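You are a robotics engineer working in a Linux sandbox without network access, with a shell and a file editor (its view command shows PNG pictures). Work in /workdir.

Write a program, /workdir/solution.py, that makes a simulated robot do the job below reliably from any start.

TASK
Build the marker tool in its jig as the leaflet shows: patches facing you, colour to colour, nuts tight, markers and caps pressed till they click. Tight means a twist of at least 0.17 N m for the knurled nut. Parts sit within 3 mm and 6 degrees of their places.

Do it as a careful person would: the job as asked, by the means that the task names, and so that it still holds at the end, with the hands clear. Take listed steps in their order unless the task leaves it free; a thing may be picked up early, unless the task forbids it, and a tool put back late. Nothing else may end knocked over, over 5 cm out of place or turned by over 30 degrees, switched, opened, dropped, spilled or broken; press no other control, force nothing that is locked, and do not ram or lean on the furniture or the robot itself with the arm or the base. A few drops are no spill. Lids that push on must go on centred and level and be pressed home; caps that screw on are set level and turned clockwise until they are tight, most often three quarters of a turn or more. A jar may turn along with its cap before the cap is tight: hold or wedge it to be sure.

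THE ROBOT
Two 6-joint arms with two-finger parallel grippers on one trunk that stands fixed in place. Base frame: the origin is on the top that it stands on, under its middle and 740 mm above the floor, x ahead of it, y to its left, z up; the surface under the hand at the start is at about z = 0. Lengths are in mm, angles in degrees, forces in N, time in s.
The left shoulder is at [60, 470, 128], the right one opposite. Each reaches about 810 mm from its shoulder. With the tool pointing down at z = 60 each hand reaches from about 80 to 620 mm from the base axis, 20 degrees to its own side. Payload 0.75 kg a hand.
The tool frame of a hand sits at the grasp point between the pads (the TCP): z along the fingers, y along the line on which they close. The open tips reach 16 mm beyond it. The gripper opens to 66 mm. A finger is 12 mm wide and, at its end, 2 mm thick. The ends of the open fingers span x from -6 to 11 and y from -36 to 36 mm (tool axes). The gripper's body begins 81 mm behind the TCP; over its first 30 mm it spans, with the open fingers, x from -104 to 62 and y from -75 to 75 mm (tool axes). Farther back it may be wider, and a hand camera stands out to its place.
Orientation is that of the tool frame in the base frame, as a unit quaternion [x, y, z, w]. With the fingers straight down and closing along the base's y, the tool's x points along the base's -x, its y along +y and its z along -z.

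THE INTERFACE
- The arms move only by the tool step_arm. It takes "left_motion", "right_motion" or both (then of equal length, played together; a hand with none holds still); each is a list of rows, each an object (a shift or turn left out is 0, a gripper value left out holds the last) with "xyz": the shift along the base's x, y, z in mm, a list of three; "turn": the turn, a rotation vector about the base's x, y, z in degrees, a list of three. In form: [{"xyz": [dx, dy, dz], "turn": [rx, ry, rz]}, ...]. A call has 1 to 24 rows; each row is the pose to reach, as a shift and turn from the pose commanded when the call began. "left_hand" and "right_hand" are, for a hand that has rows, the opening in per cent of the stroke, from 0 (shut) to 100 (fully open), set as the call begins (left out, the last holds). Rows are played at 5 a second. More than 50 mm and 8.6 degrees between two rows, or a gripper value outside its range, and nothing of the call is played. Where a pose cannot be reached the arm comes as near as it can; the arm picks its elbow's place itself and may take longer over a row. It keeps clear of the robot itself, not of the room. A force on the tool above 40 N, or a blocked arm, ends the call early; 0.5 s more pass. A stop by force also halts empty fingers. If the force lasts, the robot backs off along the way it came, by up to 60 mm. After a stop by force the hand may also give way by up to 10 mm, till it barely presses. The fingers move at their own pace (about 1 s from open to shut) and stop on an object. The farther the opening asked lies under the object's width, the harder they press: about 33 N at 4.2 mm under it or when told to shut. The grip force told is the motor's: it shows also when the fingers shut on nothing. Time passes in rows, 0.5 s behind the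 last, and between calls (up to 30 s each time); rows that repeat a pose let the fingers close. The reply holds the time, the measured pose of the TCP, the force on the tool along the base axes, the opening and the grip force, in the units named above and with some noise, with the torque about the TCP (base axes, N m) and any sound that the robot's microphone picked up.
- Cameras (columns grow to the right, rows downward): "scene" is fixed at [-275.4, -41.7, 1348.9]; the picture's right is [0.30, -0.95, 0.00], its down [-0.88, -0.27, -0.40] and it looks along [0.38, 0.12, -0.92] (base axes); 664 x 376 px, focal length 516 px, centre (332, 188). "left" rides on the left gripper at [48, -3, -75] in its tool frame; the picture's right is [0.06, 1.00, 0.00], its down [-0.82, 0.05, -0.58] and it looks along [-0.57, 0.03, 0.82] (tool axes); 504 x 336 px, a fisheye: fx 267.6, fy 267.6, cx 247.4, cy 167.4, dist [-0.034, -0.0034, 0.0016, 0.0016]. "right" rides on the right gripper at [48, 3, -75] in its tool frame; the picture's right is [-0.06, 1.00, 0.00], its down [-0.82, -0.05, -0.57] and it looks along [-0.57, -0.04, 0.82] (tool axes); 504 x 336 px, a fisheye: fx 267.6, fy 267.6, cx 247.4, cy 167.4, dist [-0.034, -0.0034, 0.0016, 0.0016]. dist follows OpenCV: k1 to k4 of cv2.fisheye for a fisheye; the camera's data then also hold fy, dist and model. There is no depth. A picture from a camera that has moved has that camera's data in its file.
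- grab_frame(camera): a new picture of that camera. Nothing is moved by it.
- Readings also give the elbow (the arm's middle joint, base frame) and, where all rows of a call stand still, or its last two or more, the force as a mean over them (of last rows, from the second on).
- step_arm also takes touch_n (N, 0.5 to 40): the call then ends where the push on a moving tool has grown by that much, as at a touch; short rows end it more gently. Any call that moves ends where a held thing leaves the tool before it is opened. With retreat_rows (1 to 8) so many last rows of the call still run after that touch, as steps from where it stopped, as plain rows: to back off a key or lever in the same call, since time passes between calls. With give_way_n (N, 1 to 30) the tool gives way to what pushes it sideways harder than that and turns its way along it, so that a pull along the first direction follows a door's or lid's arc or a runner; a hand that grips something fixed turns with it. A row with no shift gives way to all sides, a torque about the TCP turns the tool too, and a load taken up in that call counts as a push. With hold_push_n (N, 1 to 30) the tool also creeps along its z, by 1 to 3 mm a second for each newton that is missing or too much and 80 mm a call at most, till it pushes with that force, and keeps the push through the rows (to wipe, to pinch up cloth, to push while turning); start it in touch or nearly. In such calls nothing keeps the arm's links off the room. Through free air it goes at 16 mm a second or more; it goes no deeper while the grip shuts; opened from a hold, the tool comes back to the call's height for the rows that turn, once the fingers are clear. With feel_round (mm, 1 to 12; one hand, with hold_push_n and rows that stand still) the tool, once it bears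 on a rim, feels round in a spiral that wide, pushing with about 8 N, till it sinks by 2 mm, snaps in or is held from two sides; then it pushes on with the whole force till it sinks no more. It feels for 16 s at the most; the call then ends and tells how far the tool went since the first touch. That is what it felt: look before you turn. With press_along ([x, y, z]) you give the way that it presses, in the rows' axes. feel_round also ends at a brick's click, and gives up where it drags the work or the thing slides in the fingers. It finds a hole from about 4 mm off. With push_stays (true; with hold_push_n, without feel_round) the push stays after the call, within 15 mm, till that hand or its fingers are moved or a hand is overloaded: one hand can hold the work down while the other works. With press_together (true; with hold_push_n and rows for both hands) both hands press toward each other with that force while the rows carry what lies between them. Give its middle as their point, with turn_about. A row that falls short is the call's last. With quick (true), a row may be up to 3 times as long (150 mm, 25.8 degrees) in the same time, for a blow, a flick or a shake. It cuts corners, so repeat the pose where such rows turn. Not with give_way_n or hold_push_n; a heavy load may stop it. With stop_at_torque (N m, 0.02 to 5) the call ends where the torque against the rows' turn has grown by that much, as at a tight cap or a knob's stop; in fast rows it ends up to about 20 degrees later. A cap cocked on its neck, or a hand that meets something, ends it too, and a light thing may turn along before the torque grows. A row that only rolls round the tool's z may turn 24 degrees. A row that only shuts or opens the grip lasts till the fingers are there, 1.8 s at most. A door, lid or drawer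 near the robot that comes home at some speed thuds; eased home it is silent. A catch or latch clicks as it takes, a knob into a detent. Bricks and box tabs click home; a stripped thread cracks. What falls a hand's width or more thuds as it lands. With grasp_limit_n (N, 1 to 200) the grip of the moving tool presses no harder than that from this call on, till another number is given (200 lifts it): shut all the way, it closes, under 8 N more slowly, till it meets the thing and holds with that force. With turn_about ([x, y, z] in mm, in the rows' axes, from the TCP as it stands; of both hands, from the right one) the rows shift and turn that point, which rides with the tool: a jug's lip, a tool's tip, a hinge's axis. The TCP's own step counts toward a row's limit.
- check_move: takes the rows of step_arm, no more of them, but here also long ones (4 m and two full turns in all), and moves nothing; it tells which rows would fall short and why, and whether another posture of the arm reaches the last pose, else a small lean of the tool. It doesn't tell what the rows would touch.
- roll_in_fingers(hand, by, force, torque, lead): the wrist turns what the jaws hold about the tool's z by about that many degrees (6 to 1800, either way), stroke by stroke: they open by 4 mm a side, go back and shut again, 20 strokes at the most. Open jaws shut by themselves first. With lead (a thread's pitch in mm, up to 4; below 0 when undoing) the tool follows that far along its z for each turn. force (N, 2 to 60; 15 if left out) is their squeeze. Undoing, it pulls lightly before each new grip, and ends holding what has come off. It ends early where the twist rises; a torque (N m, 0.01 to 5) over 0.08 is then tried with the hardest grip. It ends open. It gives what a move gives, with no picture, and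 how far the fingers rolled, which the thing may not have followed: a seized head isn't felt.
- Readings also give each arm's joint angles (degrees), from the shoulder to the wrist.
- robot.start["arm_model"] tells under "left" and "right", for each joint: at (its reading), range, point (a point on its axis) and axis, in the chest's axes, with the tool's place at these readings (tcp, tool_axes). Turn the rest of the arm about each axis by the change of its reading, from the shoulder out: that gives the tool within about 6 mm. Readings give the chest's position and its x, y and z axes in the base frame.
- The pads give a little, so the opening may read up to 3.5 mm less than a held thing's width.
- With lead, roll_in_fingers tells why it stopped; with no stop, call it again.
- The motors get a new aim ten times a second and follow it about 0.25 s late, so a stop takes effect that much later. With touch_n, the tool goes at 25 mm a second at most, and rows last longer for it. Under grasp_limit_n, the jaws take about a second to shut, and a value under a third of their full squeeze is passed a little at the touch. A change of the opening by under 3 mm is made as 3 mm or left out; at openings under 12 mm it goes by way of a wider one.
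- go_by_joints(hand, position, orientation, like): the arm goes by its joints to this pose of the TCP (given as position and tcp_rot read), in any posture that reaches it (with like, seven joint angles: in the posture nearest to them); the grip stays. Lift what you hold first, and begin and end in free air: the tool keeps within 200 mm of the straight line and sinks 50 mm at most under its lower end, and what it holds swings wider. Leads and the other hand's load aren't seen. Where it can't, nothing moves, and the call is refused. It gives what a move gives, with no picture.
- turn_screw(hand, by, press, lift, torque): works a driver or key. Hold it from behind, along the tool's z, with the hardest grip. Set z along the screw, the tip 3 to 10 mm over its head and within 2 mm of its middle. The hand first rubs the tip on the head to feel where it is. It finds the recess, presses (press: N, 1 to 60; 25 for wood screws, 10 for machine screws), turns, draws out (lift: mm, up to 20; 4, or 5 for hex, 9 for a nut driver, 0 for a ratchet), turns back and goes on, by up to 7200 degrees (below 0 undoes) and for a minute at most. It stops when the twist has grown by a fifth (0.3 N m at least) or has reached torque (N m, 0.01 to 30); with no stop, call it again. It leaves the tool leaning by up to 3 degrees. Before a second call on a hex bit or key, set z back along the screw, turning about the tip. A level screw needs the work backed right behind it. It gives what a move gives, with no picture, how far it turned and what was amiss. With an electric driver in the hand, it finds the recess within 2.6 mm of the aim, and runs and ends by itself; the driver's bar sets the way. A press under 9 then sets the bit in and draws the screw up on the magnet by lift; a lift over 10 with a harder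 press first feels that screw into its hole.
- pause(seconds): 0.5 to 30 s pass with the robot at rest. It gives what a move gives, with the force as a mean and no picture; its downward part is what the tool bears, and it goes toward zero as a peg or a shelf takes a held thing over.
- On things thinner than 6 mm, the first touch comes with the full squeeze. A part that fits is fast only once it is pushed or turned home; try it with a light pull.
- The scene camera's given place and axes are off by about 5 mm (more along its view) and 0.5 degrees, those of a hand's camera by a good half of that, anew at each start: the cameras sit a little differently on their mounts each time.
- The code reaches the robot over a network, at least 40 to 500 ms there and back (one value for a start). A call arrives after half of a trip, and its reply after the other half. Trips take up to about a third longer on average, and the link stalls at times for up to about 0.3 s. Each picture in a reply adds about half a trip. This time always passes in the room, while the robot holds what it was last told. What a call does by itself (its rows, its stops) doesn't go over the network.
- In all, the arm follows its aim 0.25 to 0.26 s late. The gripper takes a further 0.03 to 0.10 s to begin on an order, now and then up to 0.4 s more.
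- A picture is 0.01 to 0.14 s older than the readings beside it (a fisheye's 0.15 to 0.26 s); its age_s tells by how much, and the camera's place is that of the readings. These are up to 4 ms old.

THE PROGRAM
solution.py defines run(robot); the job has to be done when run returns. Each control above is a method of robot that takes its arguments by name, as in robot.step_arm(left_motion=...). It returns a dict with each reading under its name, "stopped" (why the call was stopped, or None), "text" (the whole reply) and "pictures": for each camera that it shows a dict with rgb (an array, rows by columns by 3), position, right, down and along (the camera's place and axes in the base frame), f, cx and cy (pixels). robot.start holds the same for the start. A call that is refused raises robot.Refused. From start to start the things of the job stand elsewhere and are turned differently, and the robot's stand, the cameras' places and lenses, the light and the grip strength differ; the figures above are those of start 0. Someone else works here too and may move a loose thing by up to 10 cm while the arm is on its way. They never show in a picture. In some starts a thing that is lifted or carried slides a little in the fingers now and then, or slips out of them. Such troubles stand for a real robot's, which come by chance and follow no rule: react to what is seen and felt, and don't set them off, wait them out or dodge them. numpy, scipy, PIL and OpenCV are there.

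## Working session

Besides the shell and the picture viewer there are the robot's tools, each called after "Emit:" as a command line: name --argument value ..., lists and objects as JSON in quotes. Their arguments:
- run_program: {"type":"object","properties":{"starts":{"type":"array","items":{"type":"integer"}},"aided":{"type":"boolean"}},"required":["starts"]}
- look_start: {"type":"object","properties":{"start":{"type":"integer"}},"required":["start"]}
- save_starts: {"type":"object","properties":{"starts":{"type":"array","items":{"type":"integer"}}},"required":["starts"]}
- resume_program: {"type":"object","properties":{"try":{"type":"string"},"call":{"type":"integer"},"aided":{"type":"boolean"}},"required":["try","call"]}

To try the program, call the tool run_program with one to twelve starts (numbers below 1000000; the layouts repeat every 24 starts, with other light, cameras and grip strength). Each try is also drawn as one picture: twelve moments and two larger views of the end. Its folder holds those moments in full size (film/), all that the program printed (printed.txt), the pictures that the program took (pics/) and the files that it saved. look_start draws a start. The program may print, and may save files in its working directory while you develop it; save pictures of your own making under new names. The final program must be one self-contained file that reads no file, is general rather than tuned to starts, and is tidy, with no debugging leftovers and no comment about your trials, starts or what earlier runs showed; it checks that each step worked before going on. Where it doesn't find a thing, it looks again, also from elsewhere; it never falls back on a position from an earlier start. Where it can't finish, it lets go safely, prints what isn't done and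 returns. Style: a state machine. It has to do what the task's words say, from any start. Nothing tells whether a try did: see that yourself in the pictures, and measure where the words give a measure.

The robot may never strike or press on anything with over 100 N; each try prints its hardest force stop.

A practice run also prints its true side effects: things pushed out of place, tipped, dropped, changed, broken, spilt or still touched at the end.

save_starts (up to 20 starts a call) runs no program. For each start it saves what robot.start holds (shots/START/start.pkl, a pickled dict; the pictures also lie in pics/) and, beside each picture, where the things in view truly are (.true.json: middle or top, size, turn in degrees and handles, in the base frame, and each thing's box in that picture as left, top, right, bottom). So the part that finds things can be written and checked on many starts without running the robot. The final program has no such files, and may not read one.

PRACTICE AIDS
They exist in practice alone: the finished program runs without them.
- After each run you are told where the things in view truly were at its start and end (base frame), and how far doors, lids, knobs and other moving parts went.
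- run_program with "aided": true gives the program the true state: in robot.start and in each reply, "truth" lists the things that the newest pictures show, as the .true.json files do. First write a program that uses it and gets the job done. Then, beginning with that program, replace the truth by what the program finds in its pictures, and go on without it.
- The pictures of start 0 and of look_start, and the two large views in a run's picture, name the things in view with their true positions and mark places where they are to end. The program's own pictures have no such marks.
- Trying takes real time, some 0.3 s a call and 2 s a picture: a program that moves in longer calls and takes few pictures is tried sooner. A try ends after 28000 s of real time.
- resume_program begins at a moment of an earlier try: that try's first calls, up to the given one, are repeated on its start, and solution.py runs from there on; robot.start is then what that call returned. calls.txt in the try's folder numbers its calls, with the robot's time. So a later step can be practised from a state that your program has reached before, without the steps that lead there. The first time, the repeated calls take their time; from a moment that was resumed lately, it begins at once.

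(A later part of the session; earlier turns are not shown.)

```bash
cd /workdir && cat src/k_cell.py src/i_grasp.py; cat /tmp/n3.py
```

```text
# ------------------------------------------------------------------ the cell

PARK = {"left": (300, 470, 260), "right": (300, -470, 260)}
# Place of the tool, heading of the camera, lean and its heading.
SURVEY = {
    "left": [((190, 270, 200), -15, -20, -5), ((180, 140, 210), 0, -25, -20), ((190, 260, 210), 25, 20, -155),
             ((350, 110, 180), 70, 25, -110), ((420, 470, 210), 155, -25, 170), ((340, 420, 210), 25, -25, 30),
             ((260, 440, 220), 15, -20, 0), ((410, 460, 190), 25, 30, -145), ((220, 430, 180), -45, 0, 0),
             ((170, 80, 210), 125, 30, -35), ((390, 280, 210), 165, 20, -20), ((410, 490, 250), -170, 30, 20)],
    "right": [((390, -110, 230), -65, 20, 100), ((390, -40, 200), -35, 25, 130), ((160, 30, 200), 5, 20, 160),
              ((170, -110, 220), 95, -20, 90), ((310, -100, 190), 95, -20, 85), ((320, -180, 190), 100, 5, -55),
              ((350, -170, 200), 160, 20, -35), ((410, -100, 230), -180, 30, -25)],
}


class Cell:
    """The two arms in their room, and what they have found there."""

    def __init__(self, robot):
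        self.robot, self.room = robot, Room()
        self.left, self.right = self.arms = [Arm(self, side) for side in ("left", "right")]
        self.views, self.combings, self.clicks = [], 0, 0
        self.jig, self.loaded = None, False

    def call(self, name, **arguments):
        reply = getattr(self.robot, name)(**arguments)
        if reply.get("heard"): print("  HEARD", reply["heard"])  # DEV
        self.clicks += any(word in str(reply.get("heard")) for word in ("snap", "click"))
        if "left_position" in reply:
            for arm in self.arms:
                arm.take(reply)
                if arm.load is not None:
                    arm.load.T = arm.T @ arm.hold
        return reply

    def picture(self, arm):
        return View(arm, self.call("grab_frame", camera=arm.side)["pictures"][arm.side])

    def travel(self, arm, q, rest=2, width=None):
        """Goes to joint readings through free air, after the other arm has made room."""
        for other in self.arms:
            if other is not arm and q is not None:
                self.park(other)
        self.go(arm, q, rest, width)

    def park(self, arm):
        if norm(arm.T[:3, 3] - PARK[arm.side]) > 40:
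            self.go(arm, reachable(arm, pose(PARK[arm.side], tool_turn(0))), 0)

    def go(self, arm, q, rest, width=None):
        """The fingers narrow before the way, and widen after it."""
        if width is not None and width < arm.width - 2:
            arm.grip(width, 4)
        way = None if q is None else self.room.way(arm, q, arm.width)
        if way is None:
            raise Trouble(f"the {arm.side} arm has no free way")
        arm.follow(way, rest=rest)
        if width is not None and width > arm.width + 2:
            arm.grip(width, 4)

    def look_from(self, arm, q):
        self.travel(arm, q, width=66 if arm.load is None else None)
        return self.picture(arm)

    def arm_for(self, point):
        return self.left if point[1] > -30 else self.right

    def look_at(self, point, looks, far=150.0, skip=(), slant=5):
        """Views of a point along about the given headings."""
        arm, views = self.arm_for(point), []
        for look in looks:
            q = viewpoint(self.room, arm, point, look, far, skip, slant)
            if q is not None and self.room.way(arm, q, 66, False) is not None:
                views.append(self.look_from(arm, q))
        return views

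    def look_over(self):
        """Views of the whole bench, with both hands."""
        views = []
        for arm in self.arms:
            for point, *turns in SURVEY[arm.side]:
                for lift in (0, 50):
                    q = reachable(arm, pose(point + lift * EZ, tool_turn(*turns)))
                    if q is not None and self.room.clearance(arm, q, 66) > 5 and self.room.way(arm, q, 66, False) is not None:
                        views.append(self.look_from(arm, q))
                        break
        return views

    def comb(self):
        """Closer views of the whole bench, from other sides each time."""
        self.combings += 1
        views = []
        for row, y in enumerate(range(540, -240, -130)):
            for column, x in enumerate((150, 310, 470)[::1 - 2 * (row % 2)]):
                point = np.array([x, y, 0.0])
                swing = wrap(100 * (row + column) + 70 * self.combings, 240)
                views += self.look_at(point, [azimuth(point - self.arm_for(point).shoulder) + swing], 240, self.room.things)
        return views

    def add(self, kind, T, colour=None, shape=None):
        self.room.things.append(Thing(kind, shape or SHAPES[kind], T, colour))
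        return self.room.things[-1]

    def survey(self):
        """Looks over the bench with both hands, calibrates the arms and finds the large things."""
        room = self.room
        guess = self.add("leaflet", pose((455, 200, 0), about(1, 30)), shape=Shape([(0, 10, -260, 260, 0, 330)]))
        try:
            self.views = self.look_over()
        finally:
            room.things.remove(guess)
        points = calibrate(self.arms, self.views)
        for arm in self.arms:
            balance_colours(arm, self.views)
        jig, share = find_big("jig", Chart(self.views, (80, 420, 0, 400)), [], yaws=range(78, 103, 3))
        if share < 0.4:
            raise Trouble("the jig was not found")
        for arm in self.arms:
            arm.fix[14] -= jig[2, 3]
        for view in self.views:
            view.set_pose(shifted(view.T, -jig[2, 3] * EZ))
        self.jig = self.add("jig", flat_pose(*jig[:2, 3], 0, yaw_of(jig) - 180))
        bench = self.jig.T @ flat_pose(0, 0, 0, 90)
        room.wall = place(bench, (0, 436, 0))[1]
        self.add("other kit", bench, shape=Shape([(-60, 215, -900, -405, 0, 80), (250, 420, -900, -535, 0, 260)]))
        room.things.append(find_leaflet(bench, points - jig[2, 3] * EZ, self.views, room.standing()))
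        chart = Chart(self.views, step=2.5)
        for kind, yaws in (("marker rack", range(-150, -30, 4)), ("plate rack", range(-150, -30, 4))):
            T, share = find_big(kind, chart, room.standing(), yaws=yaws)
            if share > 0.35:
                self.add(kind, T)

    def drift(self, views):
        """The small motion from the surveyed jig to the one in some views: what the arm's calibration leaves there."""
        jig, shape = self.jig, SHAPES["loaded jig" if self.loaded else "jig"]
        others = [t for t in self.room.standing(jig) if not (self.loaded and t.kind == "housing")]
        fits = [fit_edges(shape, jig.T @ pose(along * EX), views, (1.5, 1.5, 1, 0.1, 0.1, 0.2), others)
                for along in (0, -2.5, 2.5, -5, 5)]
        T, share = max(fits, key=lambda fit: fit[1] - 0.004 * norm(fit[0][:3, 3] - jig.T[:3, 3]) ** 2)
        print("  drift", T[:3, 3] - jig.T[:3, 3], round(share, 2))  # DEV
        return T @ inverse(jig.T) if share > 0.4 else pose()

    @property
    def holes(self):
        return [t.T @ pose((x, 0, 8.5)) for t in self.room.things if t.kind == "marker rack" for x in (-52, 0, 52)]

    def fill_rack(self, markers):
        """Takes markers that did not show to stand in the rack's other holes, till a closer look tells."""
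        free = [T for T in self.holes if all(m.T is None or norm(m.T - T) > 5 for m in markers)]
        for marker, T in zip([m for m in markers if m.T is None], free):
            marker.T = T

    def detect(self, lost, views, bounds=BENCH, blanks=()):
        """Looks for lost parts in the views, the plainest kinds first. Blanks are places known to be empty."""
        room, fine, coarse = self.room, Chart(views, bounds, 2.0), Chart(views, bounds, 3.0)
        of = lambda *kinds: [part for part in lost if part.kind in kinds and part.T is None]
        for part in lost:
            part.T = None
        for part in of("housing"):
            T, share = find_big("housing", fine, room.standing(), yaws=range(0, 180, 4))
            if share > 0.4:
                others = room.standing()
                part.T = max((T, T @ flat_pose(0, 0, 0, 180)), key=lambda T: patches_match(T, views, others))
        for part in of("plate"):
            T, share = find_big("plate", fine, room.standing(), (16.0, 0.0), range(0, 180, 4))
            part.T = T if share > 0.4 else None
        for part in of("marker"):
            shown = [colour_shown(part, T, views, room.standing()) for T in self.holes]
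            part.T = self.holes[np.argmax(shown)] if max(shown, default=0) > 0.3 else None
        if of("nut"):
            for part, (found, likeness) in zip(of("nut"), find_nuts(fine, room.standing())):
                part.T = found.T if likeness > 0.5 else None
        for colour, *sought in [(colour, "plunger", "cap", "marker") for colour in COLOURS] + [(None, "spring"), (None, "nut")]:
            wanted = [part for part in of(*sought) if part.colour == colour]
            kinds = sorted({part.kind for part in wanted})
            readings = find_blobs(coarse, kinds, colour, room.standing(), 5 if colour else 10) if wanted else []
            for found, contrast in readings:
                part = next((part for part in wanted if part.kind == found.kind and part.T is None), None)
                if part is not None and contrast > 0.4 and all(norm(found.middle - p) > 15 for p in blanks):
                    part.T = found.T


# ----------------------------------------------------------- planning grasps

PAD_MIDDLE, FINGER_END = 2.7, 16.0
HOVER = 42.0
LEFT_SHOULDER = Linkage("left").shoulder
# For each kind: its width in the fingers, the height of the grasp and that of the fingertips
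# when the tool is upright, and how far it is lifted to come free.
GRIPS = {"housing": (34, 68, 59, 30), "plate": (34, 5.5, 1.8, 35), "spring": (20.4, 22, 17.5, 40),
         "plunger": (18, 43, 37, 40), "nut": (23.2, 11, 6, 40), "marker": (11.4, 58, 50, 48), "cap": (15.2, 31, 24, 45)}
LEANS = {"housing": (0, 15, -15, 30, -30), "plate": (0, 8, -8), "nut": (0,),
         "marker": (0, 15, 25, 35, 45, 55, 65, 75), "cap": (0, 12, 22, 32, 45, 55, 65)}
USUAL_LEANS = (0, 12, -12, 22, -22, 32, -32, 45, -45, 55, -55, 65, -65)


class Grasp:
    """A thing's pose in the hand, its width there, the point between the pads, and a cost."""

    def __init__(self, R, point, pad, width, cost):
        self.hold, self.point, self.width, self.cost = inverse(pose(point - R @ pad, R)), point, width, cost


def grasps_of(thing, tilt, cramped):
    """The ways to hold a thing. One that is only ferried, to rest at a tilt, may be held at any slant or by its ends."""
    width, height, tips, _ = GRIPS[thing.kind]
    lying, awkward = is_lying(thing.T), tilt is not None and thing.kind in ROUND
    length = 2 * thing.shape.middle[2]

    def pad(slant, edge):
        deep, slant = height - tips, math.radians(abs(slant))
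        if lying:
            deep = min(deep, (thing.shape.rounds[0, 4] - 1.4 - 5.5 * math.sin(slant)) / max(math.cos(slant), 0.1))
        return np.array([PAD_MIDDLE + edge, 0, FINGER_END - deep])

    places = [(height, 0, 0)]
    if awkward and thing.kind != "nut":
        places += [(z, 0, 5 + abs(z / length - 0.5) * 15) for z in length * np.array([0.08, 0.3, 0.92])] if lying else [
            (height, edge, 8) for edge in (-3.5, 3.5)]
    leans = range(-140, 141, 5 if cramped else 10) if awkward else LEANS.get(thing.kind, USUAL_LEANS)
    best_lean = (angle_between(thing.axis, EZ) + tilt) / 2 if awkward else 0
    for (z, edge, extra), lean, look in itertools.product(places, leans, (0,) if thing.kind in ROUND else (0, 180)):
        if not lying or abs(lean) > 33:
            cost = extra + ((abs(lean) - best_lean) / 22) ** 2 + 3 * (lean < -20 and tilt is None)
            yield Grasp(tool_turn(look, lean), z * EZ, pad(90 - abs(lean), edge), width, cost)
    if awkward and lying and thing.kind in ("spring", "plunger", "cap"):
        for edge, slant, side in itertools.product((0, -3.5, 3.5), (0, 12, -12, 22, -22, 32, -32, 42, -42), (1, -1)):
            R = about(2, slant) @ np.c_[-side * EY, -side * EZ, EX]
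            cost = 2 + 6 * (edge != 0) + (slant / 22) ** 2
            yield Grasp(R, thing.shape.middle, pad(slant, edge), np.ptp(thing.shape.rims[:, 2]), cost)


def spins_of(thing, T):
    """The poses that are as good as T, by the thing's symmetry."""
    if thing.kind not in ROUND:
        return [T @ flat_pose(0, 0, 0, a) for a in ((0, 180) if thing.kind == "plate" else (0,))]
    if is_lying(T):
        level = unit(np.cross(EZ, T[:3, 2]))
        return [pose(T[:3, 3], np.c_[np.cross(y, T[:3, 2]), y, T[:3, 2]]) for y in (level, -level)]
    return [T @ flat_pose(0, 0, 0, a) for a in range(0, 360, 15)]


def sources_of(thing):
    """The equal poses at which a thing may be taken."""
    sources = spins_of(thing, thing.T)
    if thing.kind == "spring" and is_lying(thing.T):
        sources += spins_of(thing, end_for_end(thing))
    return sources


def reachable(arm, T):
    """The joint readings for a pose in the usual posture, or None."""
    return next((q for q in arm.solutions(T, 6) if q[4] > 14 and q[2] > 30), None)


def strain(q):
    return (abs(q[5]) / 150) ** 4 + (q[3] / 45) ** 2 + (max(55 - q[2], 0) / 15) ** 2 + (max(40 - q[4], 0) / 20) ** 2


def crowding(room, arm, q, width, thing):
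    """A cost for how close the hand comes to other things; infinite where it would touch."""
    balls = body_balls(arm, q, width)
    fingers, floor = balls[:, 3] == 0, support(room.standing(), balls[:, :2])
    if (balls[:, 2] - floor).min() < -1:
        return math.inf
    balls[:, 2] = np.maximum(balls[:, 2], floor + 3)
    gaps = room.gaps(balls, [thing])
    finger_gap = gaps[fingers].min()
    body_gap = min(gaps[~fingers].min(), (balls[~fingers, 2] - balls[~fingers, 3]).min(), guard_gap(arm, q, width))
    if finger_gap < (-0.9 if room.cramped else 0.8) or body_gap < (0.3 if room.cramped else 3):
        return math.inf
    return 6 / (finger_gap + 1) + 25 / (body_gap + 2)


def backed(T, distance):
    return T @ pose((0, 0, -distance))


def best_approach(room, arm, thing, poses, grasp, rise, bound=math.inf):
    """Of a thing's equal poses, the one best worked at with a grasp: (cost, pose, opening), or None."""
    best, options = None, []
    for T in poses:
        tool = T @ inverse(grasp.hold)
        qs = [reachable(arm, at) for at in (tool, backed(tool, HOVER), shifted(tool, rise * EZ))]
        if all(q is not None and np.abs(q - qs[0]).max() < 60 for q in qs):
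            failures = sum(norm(twist_between(tool, other)) < 15 for other in room.shunned)
            options.append((max(strain(q) for q in qs) + 6 * failures, T, qs))
    for cost, T, qs in sorted(options, key=lambda option: option[0]):
        eye, point = arm.camera(qs[1])[:3, 3], place(T, [grasp.point])
        screens = [t for t in room.standing(thing) if t.kind in ROUND and t.distance(point)[0] > 8]
        if cost < bound and not any(t.hides(eye, point, 4)[0] for t in screens):
            for spare in (20, 12, 7):
                width, total = min(grasp.width + spare, 66), cost + 14 / spare
                for q, share in zip(qs, (1, 0.2, 0.2)):
                    if total < bound:
                        total += share * crowding(room, arm, q, width, thing)
                if total < bound:
                    best, bound = (total, T, width), total
    return best


class Plan:
    """How an arm takes a thing (at one of its equal poses) and where it puts it."""

    def __init__(self, cost, arm, grasp, source, opening, target, release):
        self.cost, self.arm, self.grasp = cost, arm, grasp
        self.source, self.opening, self.target, self.release = source, opening, target, release


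def takes_of(room, arm, thing, tilt=None):
    """The good ways to take a thing, the best first: (cost, grasp, pose, opening)."""
    takes, bound = [], math.inf
    for grasp in sorted(grasps_of(thing, tilt, room.cramped), key=lambda grasp: grasp.cost):
        take = grasp.cost < bound and best_approach(room, arm, thing, sources_of(thing), grasp, GRIPS[thing.kind][3])
        if take:
            takes.append((grasp.cost + take[0], grasp, *take[1:]))
            bound = bound if tilt is None else min(bound, takes[-1][0] + 5)
    return sorted(takes, key=lambda take: take[0])


def plan_move(room, arm, thing, takes, target, rise):
    """The best plan to bring a thing to a target from a height above it, or None."""
    best, bound = None, math.inf
    for cost, grasp, source, opening in takes:
        put = cost + 1 < bound and best_approach(room, arm, thing, spins_of(thing, target), grasp, rise, bound - cost)
        if put:
            bound = cost + put[0]
            best = Plan(bound, arm, grasp, source, opening, *put[1:])
    return best


def plan_fit(room, arm, thing, goal, rise):
    return plan_move(room, arm, thing, takes_of(room, arm, thing), goal, rise)


def free_spots(room, thing, arm):
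    """Free places on the bench where an arm may set a thing down for the left one, the best first."""
    points = Chart([], (120, 440, -80, 460), 20).points(10).reshape(-1, 3)
    gaps = np.min([t.distance(points) for t in room.standing(thing)], axis=0) - thing.shape.radius
    reach = lambda shoulder: np.linalg.norm((points - shoulder)[:, :2], axis=1)
    cost = 900 / np.clip(gaps, 1e-3, 70) + sum(np.maximum(np.abs(reach(shoulder) - 360) - 110, 0) ** 2 / 400
                                               for shoulder in (arm.shoulder, LEFT_SHOULDER))
    spots = []
    for i in np.argsort(cost):
        if cost[i] < 110 and all(norm(points[i, :2] - spot[:2]) > 35 for spot in spots):
            spots.append(points[i] * (1, 1, 0))
    return spots[:8]


def resting_tilts(thing):
    """How a ferried thing may be set down. A fallen nut is stood up, a quarter of a turn at a time."""
    if thing.kind == "nut" and is_lying(thing.T):
        return 0, 90
    return (90,) if thing.axis[2] < 0.7 or thing.kind in ("cap", "marker") else (0,)


def resting_poses(thing, spot, tilt):
    if tilt:
        return [lying_pose(thing.shape, spot, yaw) for yaw in range(0, 360, 45)]
    return [flat_pose(*spot, yaw) for yaw in ((0,) if thing.kind in ROUND else range(0, 360, 45))]


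def plan_aside(room, arm, left, thing, goal, rise, tilt):
    """A plan to set a thing down on the bench, from where the left arm can bring it on; or None."""
    takes, was = takes_of(room, arm, thing, tilt), thing.T
    for spot in free_spots(room, thing, arm) if takes else ():
        options = []
        for thing.T in resting_poses(thing, spot, tilt):
            if thing.kind == "nut" and tilt:
                onward = plan_move(room, left, thing, takes_of(room, left, thing, 0), pose(spot), 50)
            else:
                onward = plan_fit(room, left, thing, goal, rise)
            if onward is not None:
                options.append((onward.cost, thing.T))
        thing.T = was
        for _, T in sorted(options, key=lambda option: option[0]):
            plan = plan_move(room, arm, thing, takes, T, 50)
            if plan is not None:
                return plan
    return None


def viewpoint(room, arm, point, look, far, skip, slant):
    """Joint readings from which the camera sees a point well, about along a heading; or None."""
    options = []
    for swing, lean, more in itertools.product((0, 25, -25, 55, -55), (5, -12, 22, 40), (0, 45, 100)):
        options.append((abs(swing) / 30 + abs(lean - slant) / 25 + more / 35, look + swing, lean, far + more))
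    for _, toward, lean, distance in sorted(options):
        R = tool_turn(toward, lean)
        eye = point - distance * R @ arm.mount[:3, :3] @ unit([0, -0.26, 1])
        at = eye - R @ arm.true_mount()[:3, 3]
        q = reachable(arm, pose(at, R))
        if q is not None and norm(at - arm.shoulder) > 140 and room.clearance(arm, q, 66) > 10:
            if not any(t.hides(eye, point[None], 4)[0] for t in room.standing(*skip)):
                return q
    return None
import sys; sys.path.insert(0,'/workdir/dev')
from off import *
NECK=Shape(rounds=[(0,0,15.9,16,7)],smooth=True,marks=[ring(16,7)])
def neck(T,views,others):
    out=[]
    for v in views:
        P=ring(16,7); pts=place(T,P[:,:3]); uv,seen=in_sight(v,pts,others)
        n=unit((v.project(pts+0.1*P[:,3:]@T[:3,:3].T)-uv)[:,::-1]*(1,-1))
        off,clear=nearest_edges(v,uv[seen],n[seen],2.0) if seen.sum()>4 else (0,np.zeros(1))
        out.append(round(float(np.mean(clear)),2))
    return out
for run,n,nut,vs,others in pickle.load(open('/workdir/dev/nutpicks.pkl','rb')):
    nut.shape=SHAPES['nut']; nut.T,s0=refit(nut,vs,others)
    print(run,n,'%.2f'%s0,neck(nut.T,vs,others),round(fit_edges(NECK,nut.T,vs,(1,1,0.5,.1,.1,.1),others,(3,2,1.5,1))[1],2))
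run='062_start192'
job=state(run,555); c=job.cell; V=views_of(run,c); nut=job.part; near=nearest_views([V[n] for n in V if 508<n<556],nut.middle,4,job.room.standing(nut))
print(neck(nut.T,near,job.room.standing(nut)),fit_edges(NECK,nut.T,near,(1,1,0.5,.1,.1,.1),job.room.standing(nut),(3,2,1.5,1))[1])
```

```bash
cd /workdir && cat src/e_fit.py src/f_parts.py; cat dev/off.py; cat dev/x12.py; cat dev/harness.py; cat dev/ed.py
```

```text
# ------------------------------------------------------------- fitting edges

def open_mask(view):
    """The pixels that show neither the fingers nor the lens's rim."""
    if "open" not in view.cache:
        mask = view.lens_mask().astype(np.uint8)
        back = inverse(view.arm.true_mount())
        for finger in finger_points(view.width, np.linspace(16, -68, 20), (0, 0.5, 1)):
            uv = view.pixels(place(back, finger))
            for a in range(19):
                cv2.fillConvexPoly(mask, cv2.convexHull(np.vstack([uv[a::20], uv[a + 1::20]]).astype(np.int32)), 0)
        view.cache["open"] = cv2.erode(mask, np.ones((7, 7)), borderType=cv2.BORDER_CONSTANT, borderValue=0)
    return view.cache["open"]


def in_sight(view, points, others=(), margin=1.0):
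    """Where points show in a view, and which of them nothing hides."""
    uv = view.project(points)
    seen = sample(open_mask(view), uv, cv2.INTER_NEAREST) > 0
    for other in others:
        if seen.any() and lies_between(other, view.eye, points[seen]):
            seen[seen] = ~other.hides(view.eye, points[seen], margin)
    return uv, seen


def lies_between(thing, eye, points):
    reach, to = points - eye, thing.middle - eye
    along = np.clip(reach @ to / (reach ** 2).sum(1), 0, 1)
    return ((reach * along[:, None] - to) ** 2).sum(1).min() < (thing.shape.radius + 3) ** 2


def edge_map(view):
    """How strong an edge each pixel has, in units of the grain, as a vector of twice its direction."""
    if "edges" not in view.cache:
        rgb = view.rgb.astype(np.float32)
        grey = rgb.mean(2, keepdims=True)
        image = cv2.GaussianBlur(grey + 1.6 * (rgb - grey), (0, 0), 0.7)
        gx, gy = cv2.Scharr(image, -1, 1, 0), cv2.Scharr(image, -1, 0, 1)
        field = np.dstack([(gx * gx - gy * gy).sum(2), 2 * (gx * gy).sum(2)])
        grain = np.percentile(np.hypot(field[..., 0], field[..., 1])[open_mask(view) > 0], 35)
        view.cache["edges"] = field / np.float32(grain)
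    return view.cache["edges"]


def edge_samples(view, shape, T, others=(), spacing=2.5):
    """A shape's visible edge points: where they are, where they show, and the normals there."""
    eye = place(inverse(T), view.eye)
    edges = shape.seen_edges(eye, max(1, int(spacing * norm(eye - shape.middle) / view.f / EDGE_STEP)))
    points = place(T, edges[:, :3])
    uv, seen = in_sight(view, points, others)
    points, uv = points[seen], uv[seen]
    along = view.project(points + 0.1 * edges[seen, 3:] @ T[:3, :3].T) - uv
    long = np.hypot(*along.T) > 0.03 * view.f / norm(eye - shape.middle)
    return points[long], uv[long], unit(along[long, ::-1] * (1, -1))


def across(field, uv, normals):
    """The strength of the edges at uv that lie across the normals."""
    values = sample(field, uv)
    nx, ny = normals[..., 0], normals[..., 1]
    return values[..., 0] * (nx * nx - ny * ny) + values[..., 1] * 2 * nx * ny


def nearest_edges(view, uv, normals, reach):
    """For each sample, the distance along its normal to the likeliest edge, and how clear that is."""
    steps = np.arange(-math.ceil(2 * reach) - 2, math.ceil(2 * reach) + 3.0)
    places = uv[:, None] + steps[:, None] * normals[:, None]
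    along = normals[:, None, ::-1] * (1.0, -1.0)
    strength = np.maximum(sum(across(edge_map(view), places + k * along, normals[:, None]) for k in (-1, 0, 1)) / 3, 0)
    strength = np.sqrt(strength) * sample(open_mask(view), places, cv2.INTER_NEAREST)
    before, here, after = strength[:, :-2], strength[:, 1:-1], strength[:, 2:]
    peak = (here >= before) & (here > after)
    offset = steps[1:-1] + np.clip(0.5 * (after - before) / np.maximum(2 * here - before - after, 1e-6), -0.5, 0.5)
    clear = peak * here ** 2 / (here ** 2 + 10) * (0.5 + 0.5 * here / (here.max(1, keepdims=True) + 1e-6))
    best = (np.arange(len(uv)), (clear * np.exp(-0.5 * (offset / reach) ** 2)).argmax(1))
    return offset[best], clear[best]


def fit_edges(shape, T, views, spread, others=(), reaches=(4, 3, 2, 1.5, 1, 1), axes=None, about=None):
    """Moves a shape from T until its edges lie on those of the views.

    spread is how far T may be off: shift and turn about the given axes.
    Returns the pose, and the share of its edges that were found.
    """
    axes = np.kron(np.eye(2), np.eye(3) if axes is None else axes)
    about = place(T, shape.middle if about is None else about)
    first, moved, share = T, np.zeros(6), 0.0
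    for reach in reaches:
        A, b = np.diag(np.asarray(spread, float) ** -2), -moved / np.square(spread)
        found = count = 0
        for view in views:
            points, uv, normals = edge_samples(view, shape, T, others)
            if len(points) < 4:
                continue
            offset, clear = nearest_edges(view, uv, normals, reach)
            shift = np.stack([((view.project(points + 0.01 * e) - uv) * normals).sum(1) * 100 for e in np.eye(3)], 1)
            J = np.c_[shift, np.radians(np.cross(points - about - axes[:3, :3] @ moved[:3], shift))] @ axes
            weight = clear / (1 + (offset / reach) ** 2) ** 2
            weight *= 2 / reach / (1 + weight.sum() / 150)
            A += J.T @ (J * weight[:, None])
            b += J.T @ (weight * offset)
            found, count = found + (clear * np.exp(-0.5 * (offset / 0.9) ** 2)).sum(), count + len(points)
        moved += np.linalg.solve(A, b)
        T, share = twisted(first, axes @ moved, about), found / (count + 10)
    return T, share


# --------------------------------------------------------------------- parts

COLOURS = ("orange", "purple", "teal")
ROUND = ("spring", "plunger", "nut", "marker", "cap")
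BORES, STUDS = (-30.0, 0.0, 30.0), (-66.0, 66.0)
HOUSING_TOP, PLATE_TOP, SEAT = 80.0, 90.0, 10.0


def jig_solids():
    boxes = [(-109.5, 109.5, -44, 44, 0, 10)]
    for side in (-1, 1):
        span = lambda a, b: sorted((side * a, side * b))
        boxes += [(*span(56, 85), -23.8, 23.8, 10, 74.7), (*span(78.3, 85), -23.8, 23.8, 74.7, 84.5),
                  (*span(56, 78.3), -23.8, -17.4, 74.7, 84.5), (*span(56, 78.3), 17.4, 23.8, 74.7, 84.5)]
    return boxes, [], [ring(10, 4.7, x, y) for x in (-98, 98) for y in (-33, 33)]


def housing_solids(z):
    return ([(-78, 78, -17, 17, z + 64.7, z + 80), (-46.5, 46.5, -17, 17, z + 8.3, z + 64.7)],
            [(0, 0, z, z + 3, 30)] + [(x, 0, z + 80, z + 98, 2.3) for x in STUDS],
            [mark + z * np.eye(6)[2] for x in BORES for mark in (ring(80, 11.25, x), patch(x))])


def spring_wire():
    turns = np.linspace(0, 7.5, 240)
    z = np.interp(turns, (0, 0.9, 6.6, 7.5), (0.7, 1.9, 28.1, 29.3))
    return np.c_[9.5 * np.cos(2 * np.pi * turns), 9.5 * np.sin(2 * np.pi * turns), z]


def patch(x):
    return outline(*[(x + dx, -17, z) for dx, z in ((-11.4, 51.3), (11.4, 51.3), (11.4, 75.7), (-11.4, 75.7))])


SHAPES = {
    "jig": Shape(*jig_solids()),
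    "loaded jig": Shape(*(a + b for a, b in zip(jig_solids(), housing_solids(SEAT)))),
    "marker rack": Shape([(-85, 85, -85, 25, 0, 8.5), (-75, 75, -16, 16, 8.5, 40.5)],
                         [(x, -62, 8.5, 23.5, 4.9) for x in (-52, 0, 52)]),
    "plate rack": Shape([(-90, 90, -90.5, 28.6, 0, 8), (-49, -42, -23, 23, 8, 16), (42, 49, -23, 23, 8, 16)],
                        [(x, -62.6, 8, 20.3, 6.4) for x in (-55, 0, 55)]),
    "housing": Shape(*housing_solids(0)),
    "plate": Shape([(-78, 78, -17, 17, 0, 10)], (),
                   [ring(10, 10.2, x) for x in BORES] + [ring(10, 3.5, x) for x in STUDS]),
    "spring": turned_shape((0, 30, 10.2), clear=True),
    "plunger": turned_shape((2, 34.5, 10.95), (34.5, 50, 9), marks=[ring(50, 6.1)]),
    "nut": turned_shape((5.8, 14.05, 11.8), (14.05, 16, 11), (0, 5.8, 7), smooth=True, marks=[
        ring(*circle) for circle in ((0, 3.15), (0, 7), (5.8, 11.8), (14.05, 11.8), (16, 11), (16, 3.15))]),
    "marker": turned_shape((0, 20, 5), (20, 82.3, 5.7), (82.3, 84.6, 6.85), (84.6, 100, 5.2), (100, 105.6, 4.6),
                           (105.6, 114.7, 3), (114.7, 119, 1.7), (119, 122, 1.1), smooth=True, marks=[
        ring(*circle) for circle in ((0, 5), (84.6, 6.85), (84.6, 5.2), (105.6, 4.3), (114.7, 1.8))]),
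    "cap": turned_shape((0, 47, 7.4), (47, 49.1, 6.6), marks=[ring(0, 7.35), ring(0, 5.9), ring(49.1, 6.6)], smooth=True),
}
import sys,pickle,glob,time,types
import numpy as np
np.set_printoptions(suppress=True,precision=2,linewidth=170)
SRC=''.join(open(f).read() for f in sorted(glob.glob('/workdir/src/*.py')))
import os; open('/workdir/dev/prog.%d'%os.getpid(),'w').write(SRC); os.replace('/workdir/dev/prog.%d'%os.getpid(),'/workdir/dev/prog.py'); sys.path.insert(0,'/workdir/dev'); sys.dont_write_bytecode=True
import prog; from prog import *
def load(name):
    D=pickle.load(open(f'/workdir/runs/{name}/log.pkl','rb'))
    cell=types.SimpleNamespace(robot=types.SimpleNamespace(start=D['start']))
    arms=[Arm(cell,h) for h in('left','right')]; views=[]
    for n,(c,k,r) in enumerate(D['log']):
        if 'left_position' in r:
            for a in arms: a.take(r)
        if c=='grab_frame' and k['camera']!='scene':
            v=View(arms[k['camera']=='right'],r['pictures'][k['camera']]); v.call=n+1; v.truth=r.get('truth'); views.append(v)
    return arms,views,D
def sheet(ims,cols,f='/workdir/v/a.png'):
    w=max(i.shape[1] for i in ims);h=max(i.shape[0] for i in ims); M=np.zeros((h*((len(ims)+cols-1)//cols),w*cols,3),np.uint8)
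    for k,i in enumerate(ims): M[(k//cols)*h:(k//cols)*h+i.shape[0],(k%cols)*w:(k%cols)*w+i.shape[1]]=i if i.ndim==3 else i[...,None]
    cv2.imwrite(f,M[...,::-1])
def ortho(views,o,ex,ey,w,h,s=5,mincos=0.5,grid=10,gain=1.6):
    o,ex,ey=map(lambda a:np.array(a,float),(o,ex,ey)); n=np.cross(ex,ey)
    u,v=np.meshgrid((np.arange(int(w*s))+.5)/s-w/2,h/2-(np.arange(int(h*s))+.5)/s); P=o+u[...,None]*ex+v[...,None]*ey
    L=[sample(V.rgb,V.project(P),cv2.INTER_CUBIC) for V in views if unit(V.eye-o)@n>mincos]
    A=(255*np.clip(np.median(L,0)*gain/255,0,1)**0.75).astype(np.uint8)
    for x in np.arange(-(w//2//grid)*grid,w/2,grid):
        for y in np.arange(-(h//2//grid)*grid,h/2,grid): cv2.circle(A,(int((x+w/2)*s),int((h/2-y)*s)),1+int(x==0 and y==0),(255,255,0) if x and y else (255,0,0),-1)
    return A
def load19():
    arms,views,D=load('009_start19'); fixes,Ts=pickle.load(open('/workdir/dev/c19.pkl','rb'))
    for a,f in zip(arms,fixes): a.fix[:]=f
    for v in views: v.locate()
    for v,T in zip(views,Ts): v.set_pose(T)
    return arms,views,D
def crop(v,p,r=45,s=4,gain=1.7):
    u=v.project(p) if len(p)==3 else np.array(p); M=np.array([[-s,0,(r+u[0])*s],[0,-s,(r+u[1])*s]])
    A=cv2.warpAffine(v.rgb,M,(2*r*s,2*r*s),flags=cv2.INTER_CUBIC)
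    return (255*np.clip(A*gain/255,0,1)**0.75).astype(np.uint8),M
import os
def cal(name,n=None):
    arms,views,D=load(name); f=f'/workdir/runs/{name}/cal.pkl'; views=views[:n]
    if not os.path.exists(f):
        use=[a for a in arms if any(v.arm is a for v in views)]
        pts=calibrate(use,views); pickle.dump(([a.fix for a in arms],[v.T for v in views],pts),open(f,'wb'))
    fixes,Ts,pts=pickle.load(open(f,'rb'))
    for a,x in zip(arms,fixes): a.fix[:]=x
    for v,T in zip(views,Ts): v.locate(); v.set_pose(T)
    return arms,views,pts
RUNS=['010_start%d'%s for s in(29,32,41,47,33,36)]
def big(r): return [Thing(k,SHAPES[k],T) for k,T in pickle.load(open(f'/workdir/runs/{r}/big.pkl','rb'))]
def to_mine(r):
    from truth import truth
    TR=truth(int(r.split('start')[1])); B={t.kind:t for t in big(r)}
    a=np.array([[t for t in TR if t['name'].endswith(n)][0]['centre'][:2] for n in('housing','plate','orange marker')]); b=np.array([B[k].T[:2,3] for k in('housing','plate','marker rack')])
    A,Bc=a-a.mean(0),b-b.mean(0); th=np.arctan2((A[:,0]*Bc[:,1]-A[:,1]*Bc[:,0]).sum(),(A*Bc).sum()); R=about(2,np.degrees(th))
    T=pose(np.r_[b.mean(0),0]-R@np.r_[a.mean(0),0],R)
    for t in TR: t['p']=place(T,t['centre'])
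    return TR
import pickle as _pk
class _U(_pk.Unpickler):
    def persistent_load(s,k):
        return None if k=='robot' else {} if k=='cache' else SHAPES[k[6:]] if k.startswith('shape:') else getattr(prog,k[6:])
def state(run,n): return _U(open('/workdir/runs/%s/state%d.pkl'%(run,n),'rb')).load()
def log(run): return pickle.load(open(f'/workdir/runs/{run}/log.pkl','rb'))
def trace(run,a=0,b=None,side='left'):
    D=log(run); L=Linkage(side); k0=side=='right'; G=D['log']
    for i,(n,k,r) in list(enumerate(G))[a:b]:
        if side+'_position' not in r or n=='grab_frame': print(D['first']+i+1,n); continue
        T=pose(r[side+'_position'],Rotation.from_quat(r[side+'_tcp_rot']).as_matrix()); q=L.refine(np.delete(np.array(r[side+'_joint angles'],float),2),T)
        aim=G[min(i+1,len(G)-1)][2]['_arms'][k0]['aim_q']; L.fix=r['_arms'][k0]['fix']
        print(D['first']+i+1,n[:4],len(k.get(side+'_motion',[])),L.tool(q)[:3,3],'d',twist_between(T,L.nominal(aim)).round(1),'dq',aim-q,'F',np.array(r.get(side+'_mean force',r[side+'_force'])),r[side+'_width'],r['stopped'] or '')
def pics(run,calls=None):
    D=log(run); return [list(r['pictures'].values())[0]['rgb'] for i,(n,k,r) in enumerate(D['log']) if n=='grab_frame' and (calls is None or D['first']+i+1 in calls)]
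def bright(i,g=1.7): return (255*np.clip(i*g/255,0,1)**0.75).astype(np.uint8)
def plot(curves,w=420,h=320,title=''):
    A=np.full((h,w,3),255,np.uint8); al=np.vstack([np.c_[x,y] for x,y in curves]); lo,hi=al.min(0),al.max(0); hi=np.maximum(hi,lo+1e-6)
    f=lambda p:np.c_[20+(p[:,0]-lo[0])/(hi[0]-lo[0])*(w-40),h-20-(p[:,1]-lo[1])/(hi[1]-lo[1])*(h-50)].astype(np.int32)
    for k,(x,y) in enumerate(curves):
        P=f(np.c_[x,y]); col=[(200,0,0),(0,130,0),(0,0,220),(200,120,0),(150,0,150),(0,150,150)][k%6]; cv2.polylines(A,[P],False,col,1,cv2.LINE_AA)
        for p in P: cv2.circle(A,tuple(map(int,p)),2,col,-1)
    cv2.putText(A,'%s x %.2f..%.2f y %.2f..%.2f'%(title,lo[0],hi[0],lo[1],hi[1]),(5,15),0,0.45,(0,0,0),1,cv2.LINE_AA); return A
def views_of(run,c):
    """views of a run's pictures, by call number, with the calibration of cell c"""
    D=log(run); out={}
    for i,(n,k,r) in enumerate(D['log']):
        if 'left_position' in r:
            for a in c.arms: a.take(r)
        if n=='grab_frame': out[D['first']+i+1]=View(c.arms[k['camera']=='right'],r['pictures'][k['camera']])
    return out
def drawn(v,th,r=45,s=4,gain=1.7,T=None):
    T=th.T if T is None else T; A,M=crop(v,place(T,th.shape.middle),r,s,gain)
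    for u in edge_samples(v,th.shape,T,spacing=2.5)[1]: cv2.circle(A,tuple(int(x) for x in M@np.r_[u,1]),1,(255,0,0),-1)
    return A
_LIMIT=2400
def _STOP(job,where=None): return False
def run(robot):
    job=Job(robot); robot.cell=job.cell; job.run()


# ---- development harness
import pickle as _pk, time as _tm, threading as _th, os as _os, sys as _sys, faulthandler as _fh, traceback as _tb, io as _io
np.set_printoptions(suppress=True,precision=2,linewidth=170)
class _Rec:
    def __init__(s,robot):
        s._r=robot; s.start=robot.start; s.Refused=robot.Refused; s.log=[]; s.truth=robot.start.get('truth'); s.first=0; s.cell=None; s.time=0
    def __getattr__(s,name):
        if name.startswith('_'): raise AttributeError(name)
        def f(**k):
            r=getattr(s._r,name)(**k); s.truth=r.get('truth',s.truth); s.time=r.get('time_s',s.time); d=dict(r)
            if s.cell is not None: d['_arms']=[dict(aim_q=a.aim_q.copy(),fix=a.fix.copy(),hold=a.hold,load=str(a.load)) for a in s.cell.arms]
            s.log.append((name,k,d)); return r
        return f
    def save(s):
        _pk.dump(dict(start=s.start,log=s.log,first=s.first),open('log.pkl','wb'))
class _P(_pk.Pickler):
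    def persistent_id(s,o):
        if isinstance(o,_Rec): return 'robot'
        if isinstance(o,Shape):
            for k,v in SHAPES.items():
                if v is o: return 'shape:'+k
        if isinstance(o,dict) and any(isinstance(k,tuple) or k in('open','chroma') for k in o) and all(isinstance(v,(np.ndarray,tuple)) for v in o.values()): return 'cache'
        if isinstance(o,type) and o.__module__==Thing.__module__: return 'class:'+o.__name__
class _U(_pk.Unpickler):
    def persistent_load(s,k):
        return s.robot if k=='robot' else {} if k=='cache' else SHAPES[k[6:]] if k.startswith('shape:') else globals()[k[6:]]
def _keep(R,obj,note=''):
    n=R.first+len(R.log); _P(open('state%d.pkl'%n,'wb')).dump(obj); print('[%d t=%.0f] %s'%(n,R.time,note))
def _restore(R,run,n):
    u=_U(open('/workdir/runs/%s/state%d.pkl'%(run,n),'rb')); u.robot=R; R.first=n; o=u.load()
    c=o[0] if isinstance(o,tuple) else getattr(o,'cell',o); R.cell=c
    for a in c.arms:
        a.astray=bool(np.any(a.astray)); was=a.read[:3,3]; a.take(R.start)
        if norm(was-a.read[:3,3])>3: print('REPLAY DIVERGED',a.side,was,a.read[:3,3]); a.forget_aim()
    return o
_run0=run
def run(robot):
    R=_Rec(robot); t0=_tm.time()
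    def dog():
        _tm.sleep(_LIMIT); print('WATCHDOG'); _sys.stdout.flush(); _fh.dump_traceback(); R.save(); _os._exit(3)
    _th.Thread(target=dog,daemon=True).start()
    try: _run0(R)
    except Exception: print(_tb.format_exc()[-1500:])
    finally:
        R.save(); print('real %.0f s cpu %.0f s'%(_tm.time()-t0,_tm.process_time()))
def sub(p,a,b,n=1):
    p='/workdir/src/'+p; s=open(p).read(); assert s.count(a)>=1,(p,a); assert n==0 or s.count(a)==1,('many',p,a); open(p,'w').write(s.replace(a,b))
def between(p,a,b,new):
    p='/workdir/src/'+p; s=open(p).read(); i=s.index(a); j=s.index(b,i+1) if b else len(s); open(p,'w').write(s[:i]+new+s[j:])
```

```bash
cd /workdir && ls -d runs/06* ; for r in 062_start212 062_start215 062_start196; do echo == $r; grep -nE "^  (nut|roll|tighten|nudge)|^nut|^trouble" runs/$r/printed.txt | cut -c1-220 | head -70; done
```

```text
runs/060_start148
runs/060_start188
runs/061_start206
runs/061_start208
runs/062_start192
runs/062_start196
runs/062_start212
runs/062_start215
== 062_start212
54:trouble: the spring does not go in
72:trouble: the spring does not go in
90:trouble: the spring does not go in
108:trouble: the spring does not go in
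154:trouble: the spring does not go in
172:trouble: the spring does not go in
190:trouble: the spring does not go in
208:trouble: the spring does not go in
226:trouble: the spring does not go in
244:trouble: the spring does not go in
262:trouble: the spring does not go in
280:trouble: the spring does not go in
298:trouble: the spring does not go in
316:trouble: the spring does not go in
351:trouble: the teal plunger does not go in
360:trouble: the teal plunger does not go in
369:trouble: the teal plunger does not go in
378:trouble: the teal plunger does not go in
395:trouble: the teal plunger does not go in
404:trouble: the teal plunger does not go in
413:trouble: the teal plunger does not go in
422:trouble: the teal plunger does not go in
439:trouble: the teal plunger does not go in
448:trouble: the teal plunger does not go in
457:trouble: the teal plunger does not go in
466:trouble: the teal plunger does not go in
483:trouble: the teal plunger does not go in
510:trouble: the purple plunger does not go in
519:trouble: the purple plunger does not go in
528:trouble: the purple plunger does not go in
537:trouble: the purple plunger does not go in
555:trouble: the purple plunger does not go in
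564:trouble: the purple plunger does not go in
574:trouble: the purple plunger does not go in
621:nut right aside cost 4.4 lean 10 43.2 43.2
629:nut left  cost 4.1 lean 0 43.2 43.2
642:  nudge 1.22 [-0.18 -2.04  4.88] [-3.43 11.42 -2.18]
643:  nut [  -0.21   -0.98    5.92    0.58    0.07 -129.96] 0.71 [-2.29  2.34 18.99]
644:  roll -159 [ 0.2 -4.   0.9] [0.21 0.2  0.1 ] 
645:  nut [ 0.11 -0.82  4.85  0.52  0.23 -0.  ] 0.66 [ 0.18  0.94 23.18]
646:  roll -160 [-1.1 -1.6  3.1] [0.26 0.24 0.06] 
647:  nut [ 0.29 -0.64  3.75  0.51 -0.26 -0.  ] 0.66 [-0.62 -0.44 23.91]
648:  roll -159 [-0.4  0.8 -0.4] [-0.04  0.15  0.07] 
649:  nut [ 0.26 -0.52  3.    1.03 -0.36 -0.  ] 0.62 [-1.37 -1.09 22.56]
650:  roll -159 [ 0.6 -1.1  0.4] [-0.22  0.1   0.06] 
651:  nut [-0.07 -0.44  1.63  1.43  0.31 -0.  ] 0.64 [-0.48  0.19 23.45]
652:  roll -159 [ 1.7 -5.3  2.9] [0.12 0.3  0.12] 
653:  nut [-0.17 -0.69  1.22  0.89  0.3  -0.  ] 0.64 [-0.32 -0.13 23.05]
654:  roll -159 [ 0.9 -2.1  1.8] [0.12 0.21 0.06] 
655:  nut [ 0.2  -0.54  0.12  0.82 -0.3  -0.  ] 0.62 [-1.94  0.35 23.7 ]
656:  roll -77 [-0.2  2.8  0. ] [-0.2   0.02  0.02] stopped in row 13 (left hand): the held thing left the tool; the comma
657:  nut [ 0.41 -1.01  0.55  0.75 -0.23 -0.  ] 0.68 [ 8.76  8.67 23.09]
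658:  tighten [ 0.08  0.2   0.01  0.12  0.16 -0.03 -0.01  0.04  0.02  0.03  0.06  0.1   0.05  0.05 -0.05  0.01  0.  ] 0.11
659:  nut [ 0.02 -0.5  -3.03  0.51  0.85 -0.  ] 0.14 [-4.51  3.37 28.59]
660:trouble: the nut is not on its stud
663:trouble: the nut is not in its place
665:trouble: the nut was not found
667:trouble: the nut was not found
669:trouble: the nut was not found
671:trouble: the nut was not found
== 062_start215
143:nut right aside cost 3.6 lean 0 43.2 43.2
151:nut left  cost 4.1 lean 0 43.2 43.2
164:  nudge 0.46 [-1.68 -0.25  7.08] [-5.99 14.87 -2.01]
165:  nut [  -0.83   -0.34    6.58    0.77    0.9  -123.39] 0.66 [-3.06  2.6  21.05]
166:  roll -160 [-1.6 -0.8  0.2] [0.25 0.03 0.01] 
167:  nut [ 0.03 -0.11  6.1   0.02 -0.97 -0.01] 0.65 [ 0.38 -0.11 22.92]
168:  roll -160 [-1.7  1.2  0.4] [-0.02 -0.04  0.09] 
169:  nut [ 0.   -0.07  5.04  0.21 -1.07 -0.  ] 0.67 [-0.88  0.17 24.11]
170:  roll -160 [-0.4  0.6 -0.7] [0.23 0.11 0.01] 
171:  nut [-0.64 -0.2   4.19 -0.2  -0.91 -0.  ] 0.65 [ 0.57  0.01 23.23]
172:  roll -160 [-1.1  0.8  0. ] [ 0.   -0.12  0.02] 
173:  nut [-0.44 -0.23  3.31 -0.02 -1.11 -0.  ] 0.64 [ 0.48  0.05 23.89]
174:  roll -160 [-0.1 -0.2 -1.1] [-0.01 -0.22  0.01] 
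175:  nut [-0.57 -0.1   2.14 -0.4  -1.06 -0.  ] 0.64 [ 0.77 -0.34 23.84]
176:  roll -160 [-1.7  2.   0.5] [-0.1  -0.24  0.04] 
177:  nut [-0.67 -0.06  1.35  0.02 -0.91 -0.  ] 0.63 [ 0.78 -0.36 23.47]
178:  roll -15 [-3.6  3.1  0. ] [-0.1  -0.18 -0.01] stopped in row 11 (left hand): the torque grew by the amount asked; th
179:  nut [-0.82  0.06  0.49 -0.04 -0.74  0.  ] 0.62 [ 0.15  0.05 24.11]
180:  tighten [ 0.26  0.25  0.21  0.17 -0.04  0.    0.11  0.09  0.23  0.34  0.29] 0.29
183:nut left  cost 4.0 lean 0 43.2 43.2
196:  nudge 1.4 [-1.43  0.31  6.84] [  5.62 -16.44   0.51]
197:  nut [  -0.65   -0.43    7.06    1.25   -1.58 -132.73] 0.61 [-3.    1.79 19.66]
198:  roll -160 [0.  1.3 0.3] [-0.19 -0.07  0.09] 
199:  nut [ 0.22 -0.22  6.47 -0.28 -1.26  0.  ] 0.62 [-0.56  0.37 21.29]
200:  roll -160 [-0.3 -1.6 -0.1] [0.15 0.09 0.04] 
201:  nut [ 0.34 -0.3   5.65 -0.16 -1.29  0.  ] 0.6 [-0.32  0.   22.99]
202:  roll -160 [ 0.5 -3.1 -0.6] [0.19 0.1  0.05] 
203:  nut [ 0.17 -0.92  4.67 -0.24 -0.87  0.  ] 0.58 [-0.48  0.22 22.93]
204:  roll -160 [ 1.7 -4.1  2.1] [0.29 0.12 0.01] 
205:  nut [ 0.31 -0.91  3.68 -0.24 -0.7   0.  ] 0.59 [ 0.09 -0.39 24.26]
206:  roll -160 [ 1.1 -3.   0. ] [0.12 0.18 0.05] 
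207:  nut [ 0.32 -0.79  3.09  0.07 -0.98 -0.  ] 0.58 [-0.94  0.45 22.77]
208:  roll -160 [ 0.3 -0.6  0.1] [0.22 0.19 0.05] 
209:  nut [ 0.55 -0.93  2.56  0.04 -0.9   0.  ] 0.56 [-0.78 -0.09 23.81]
210:  roll 0 [-3.1  6.5  4.9] [-0.18 -0.04 -0.14] stopped in row 10 (left hand): the torque grew by the amount asked; th
211:  nut [ 0.19  0.52  0.43  0.69 -1.46  0.01] 0.51 [-1.89  0.57 24.08]
212:  tighten [0.16 0.32 0.3  0.37] 0.33
298:trouble: the teal cap does not go in
360:trouble: the orange cap does not go in
369:trouble: the orange cap does not go in
378:trouble: the orange cap does not go in
== 062_start196
44:trouble: the spring does not go in
62:trouble: the spring does not go in
98:trouble: the spring does not go in
116:trouble: the spring does not go in
152:trouble: the spring does not go in
238:trouble: the plate does not go in
247:trouble: the plate does not go in
256:trouble: the plate does not go in
265:trouble: the plate does not go in
274:trouble: the plate does not go in
283:trouble: the plate does not go in
300:trouble: the plate does not go in
309:trouble: the plate does not go in
319:trouble: the plate does not go in
328:trouble: the plate does not go in
337:trouble: the plate does not go in
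347:trouble: the plate does not go in
368:nut left  cost 5.8 lean 0 43.2 43.2
381:  nudge 0.51 [-0.25 -1.29  6.38] [-4.96 15.53 -1.81]
382:  nut [  -0.45   -1.36    6.27    0.7    -0.49 -121.05] 0.69 [-1.05  2.02 21.1 ]
383:  roll -160 [ 0.3 -1.3 -0.2] [ 0.1  -0.02  0.05] 
384:  nut [-1.13 -0.83  5.91 -0.66 -0.85 -0.  ] 0.68 [ 0.84  0.59 22.56]
385:  roll -160 [-2.7  1.4  0.4] [ 0.11 -0.03  0.01] 
386:  nut [-1.17 -0.34  4.15  0.35 -0.73 -0.  ] 0.67 [ 0.88  0.2  25.12]
387:  roll -160 [ 0.7 -0.9 -0.2] [-0.1  -0.07  0.03] 
388:  nut [-1.09 -0.93  4.02 -0.43 -0.65 -0.  ] 0.68 [ 0.39  0.8  21.44]
389:  roll -160 [ 0.9 -1.8 -0.5] [0.02 0.01 0.01] 
390:  nut [-1.17 -0.36  2.81 -0.12 -1.12 -0.  ] 0.65 [ 1.16 -0.17 23.44]
391:  roll -160 [-1.  -0.3 -0.6] [-0.09 -0.22  0.06] 
392:  nut [-1.23 -0.64  2.14 -0.16 -0.83 -0.  ] 0.66 [ 1.42 -0.19 23.72]
393:  roll -160 [ 1.1 -1.8  0. ] [0.1  0.09 0.03] 
394:  nut [-1.44 -0.6   0.93  0.28 -0.63 -0.  ] 0.65 [ 1.32  0.28 23.43]
395:  roll -20 [-0.8  2.7  0.4] [-0.03  0.07  0.02] stopped in row 12 (left hand): the torque grew by the amount asked; th
396:  nut [ 0.19  0.98  0.91  1.06  0.57 -0.  ] 0.64 [-1.01 -1.1  21.95]
397:  tighten [ 0.17  0.18  0.14  0.06 -0.09  0.02  0.08  0.15  0.21  0.3   0.28  0.41] 0.33
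401:nut left  cost 5.2 lean 0 43.2 43.2
414:  nudge 1.7 [-0.96  0.4   5.64] [  4.9  -14.67  -0.61]
415:  nudge 2.78 [-1.62  1.13  8.8 ] [  5.23 -19.96   0.95]
416:  nut [  -0.52   -1.37    6.75   -0.01   -1.5  -133.04] 0.64 [-0.57  1.8  21.93]
417:  roll -160 [-1.6  4.2  0.5] [-0.25  0.01  0.08] 
418:  nut [-0.69 -1.89  6.02 -0.53 -1.1   0.  ] 0.62 [ 0.4   1.03 22.05]
419:  roll -159 [-0.7  4.1 -0.3] [-0.08  0.01  0.05] 
420:  nut [-0.67 -1.57  4.87 -0.05 -1.    0.  ] 0.63 [ 0.68  0.3  24.49]
421:  roll -159 [-1.4  4.8  0.1] [-0.4  -0.02  0.06] 
422:  nut [-0.58 -1.6   3.89  0.38 -1.45  0.  ] 0.57 [-0.22  0.94 23.59]
423:  roll -160 [-2.   1.7 -0.5] [-0.14  0.11  0.1 ] 
424:  nut [-0.76 -2.01  3.13 -0.73 -0.41  0.  ] 0.62 [ 0.25  1.95 23.04]
425:  roll -159 [-1.3  2.1  0.6] [-0.32 -0.1   0.  ] 
426:  nut [-0.83 -1.38  2.14  0.22 -0.69  0.  ] 0.58 [ 0.32  0.62 23.22]
427:  roll -159 [-2.8  6.8 -0.9] [-0.38  0.02  0.09] 
428:  nut [-0.98 -1.27  0.94  0.83 -0.77 -0.  ] 0.53 [-0.14  0.62 23.52]
429:  roll 9 [-0.9 -0.5  0. ] [ 0.28  0.09 -0.04] stopped in row 9 (left hand): the torque grew by the amount asked; the
430:  nut [-0.26  0.22  1.11  0.34  0.56 -0.  ] 0.59 [-0.96 -0.66 22.26]
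431:  tighten [0.05 0.22 0.31 0.39] 0.31
```

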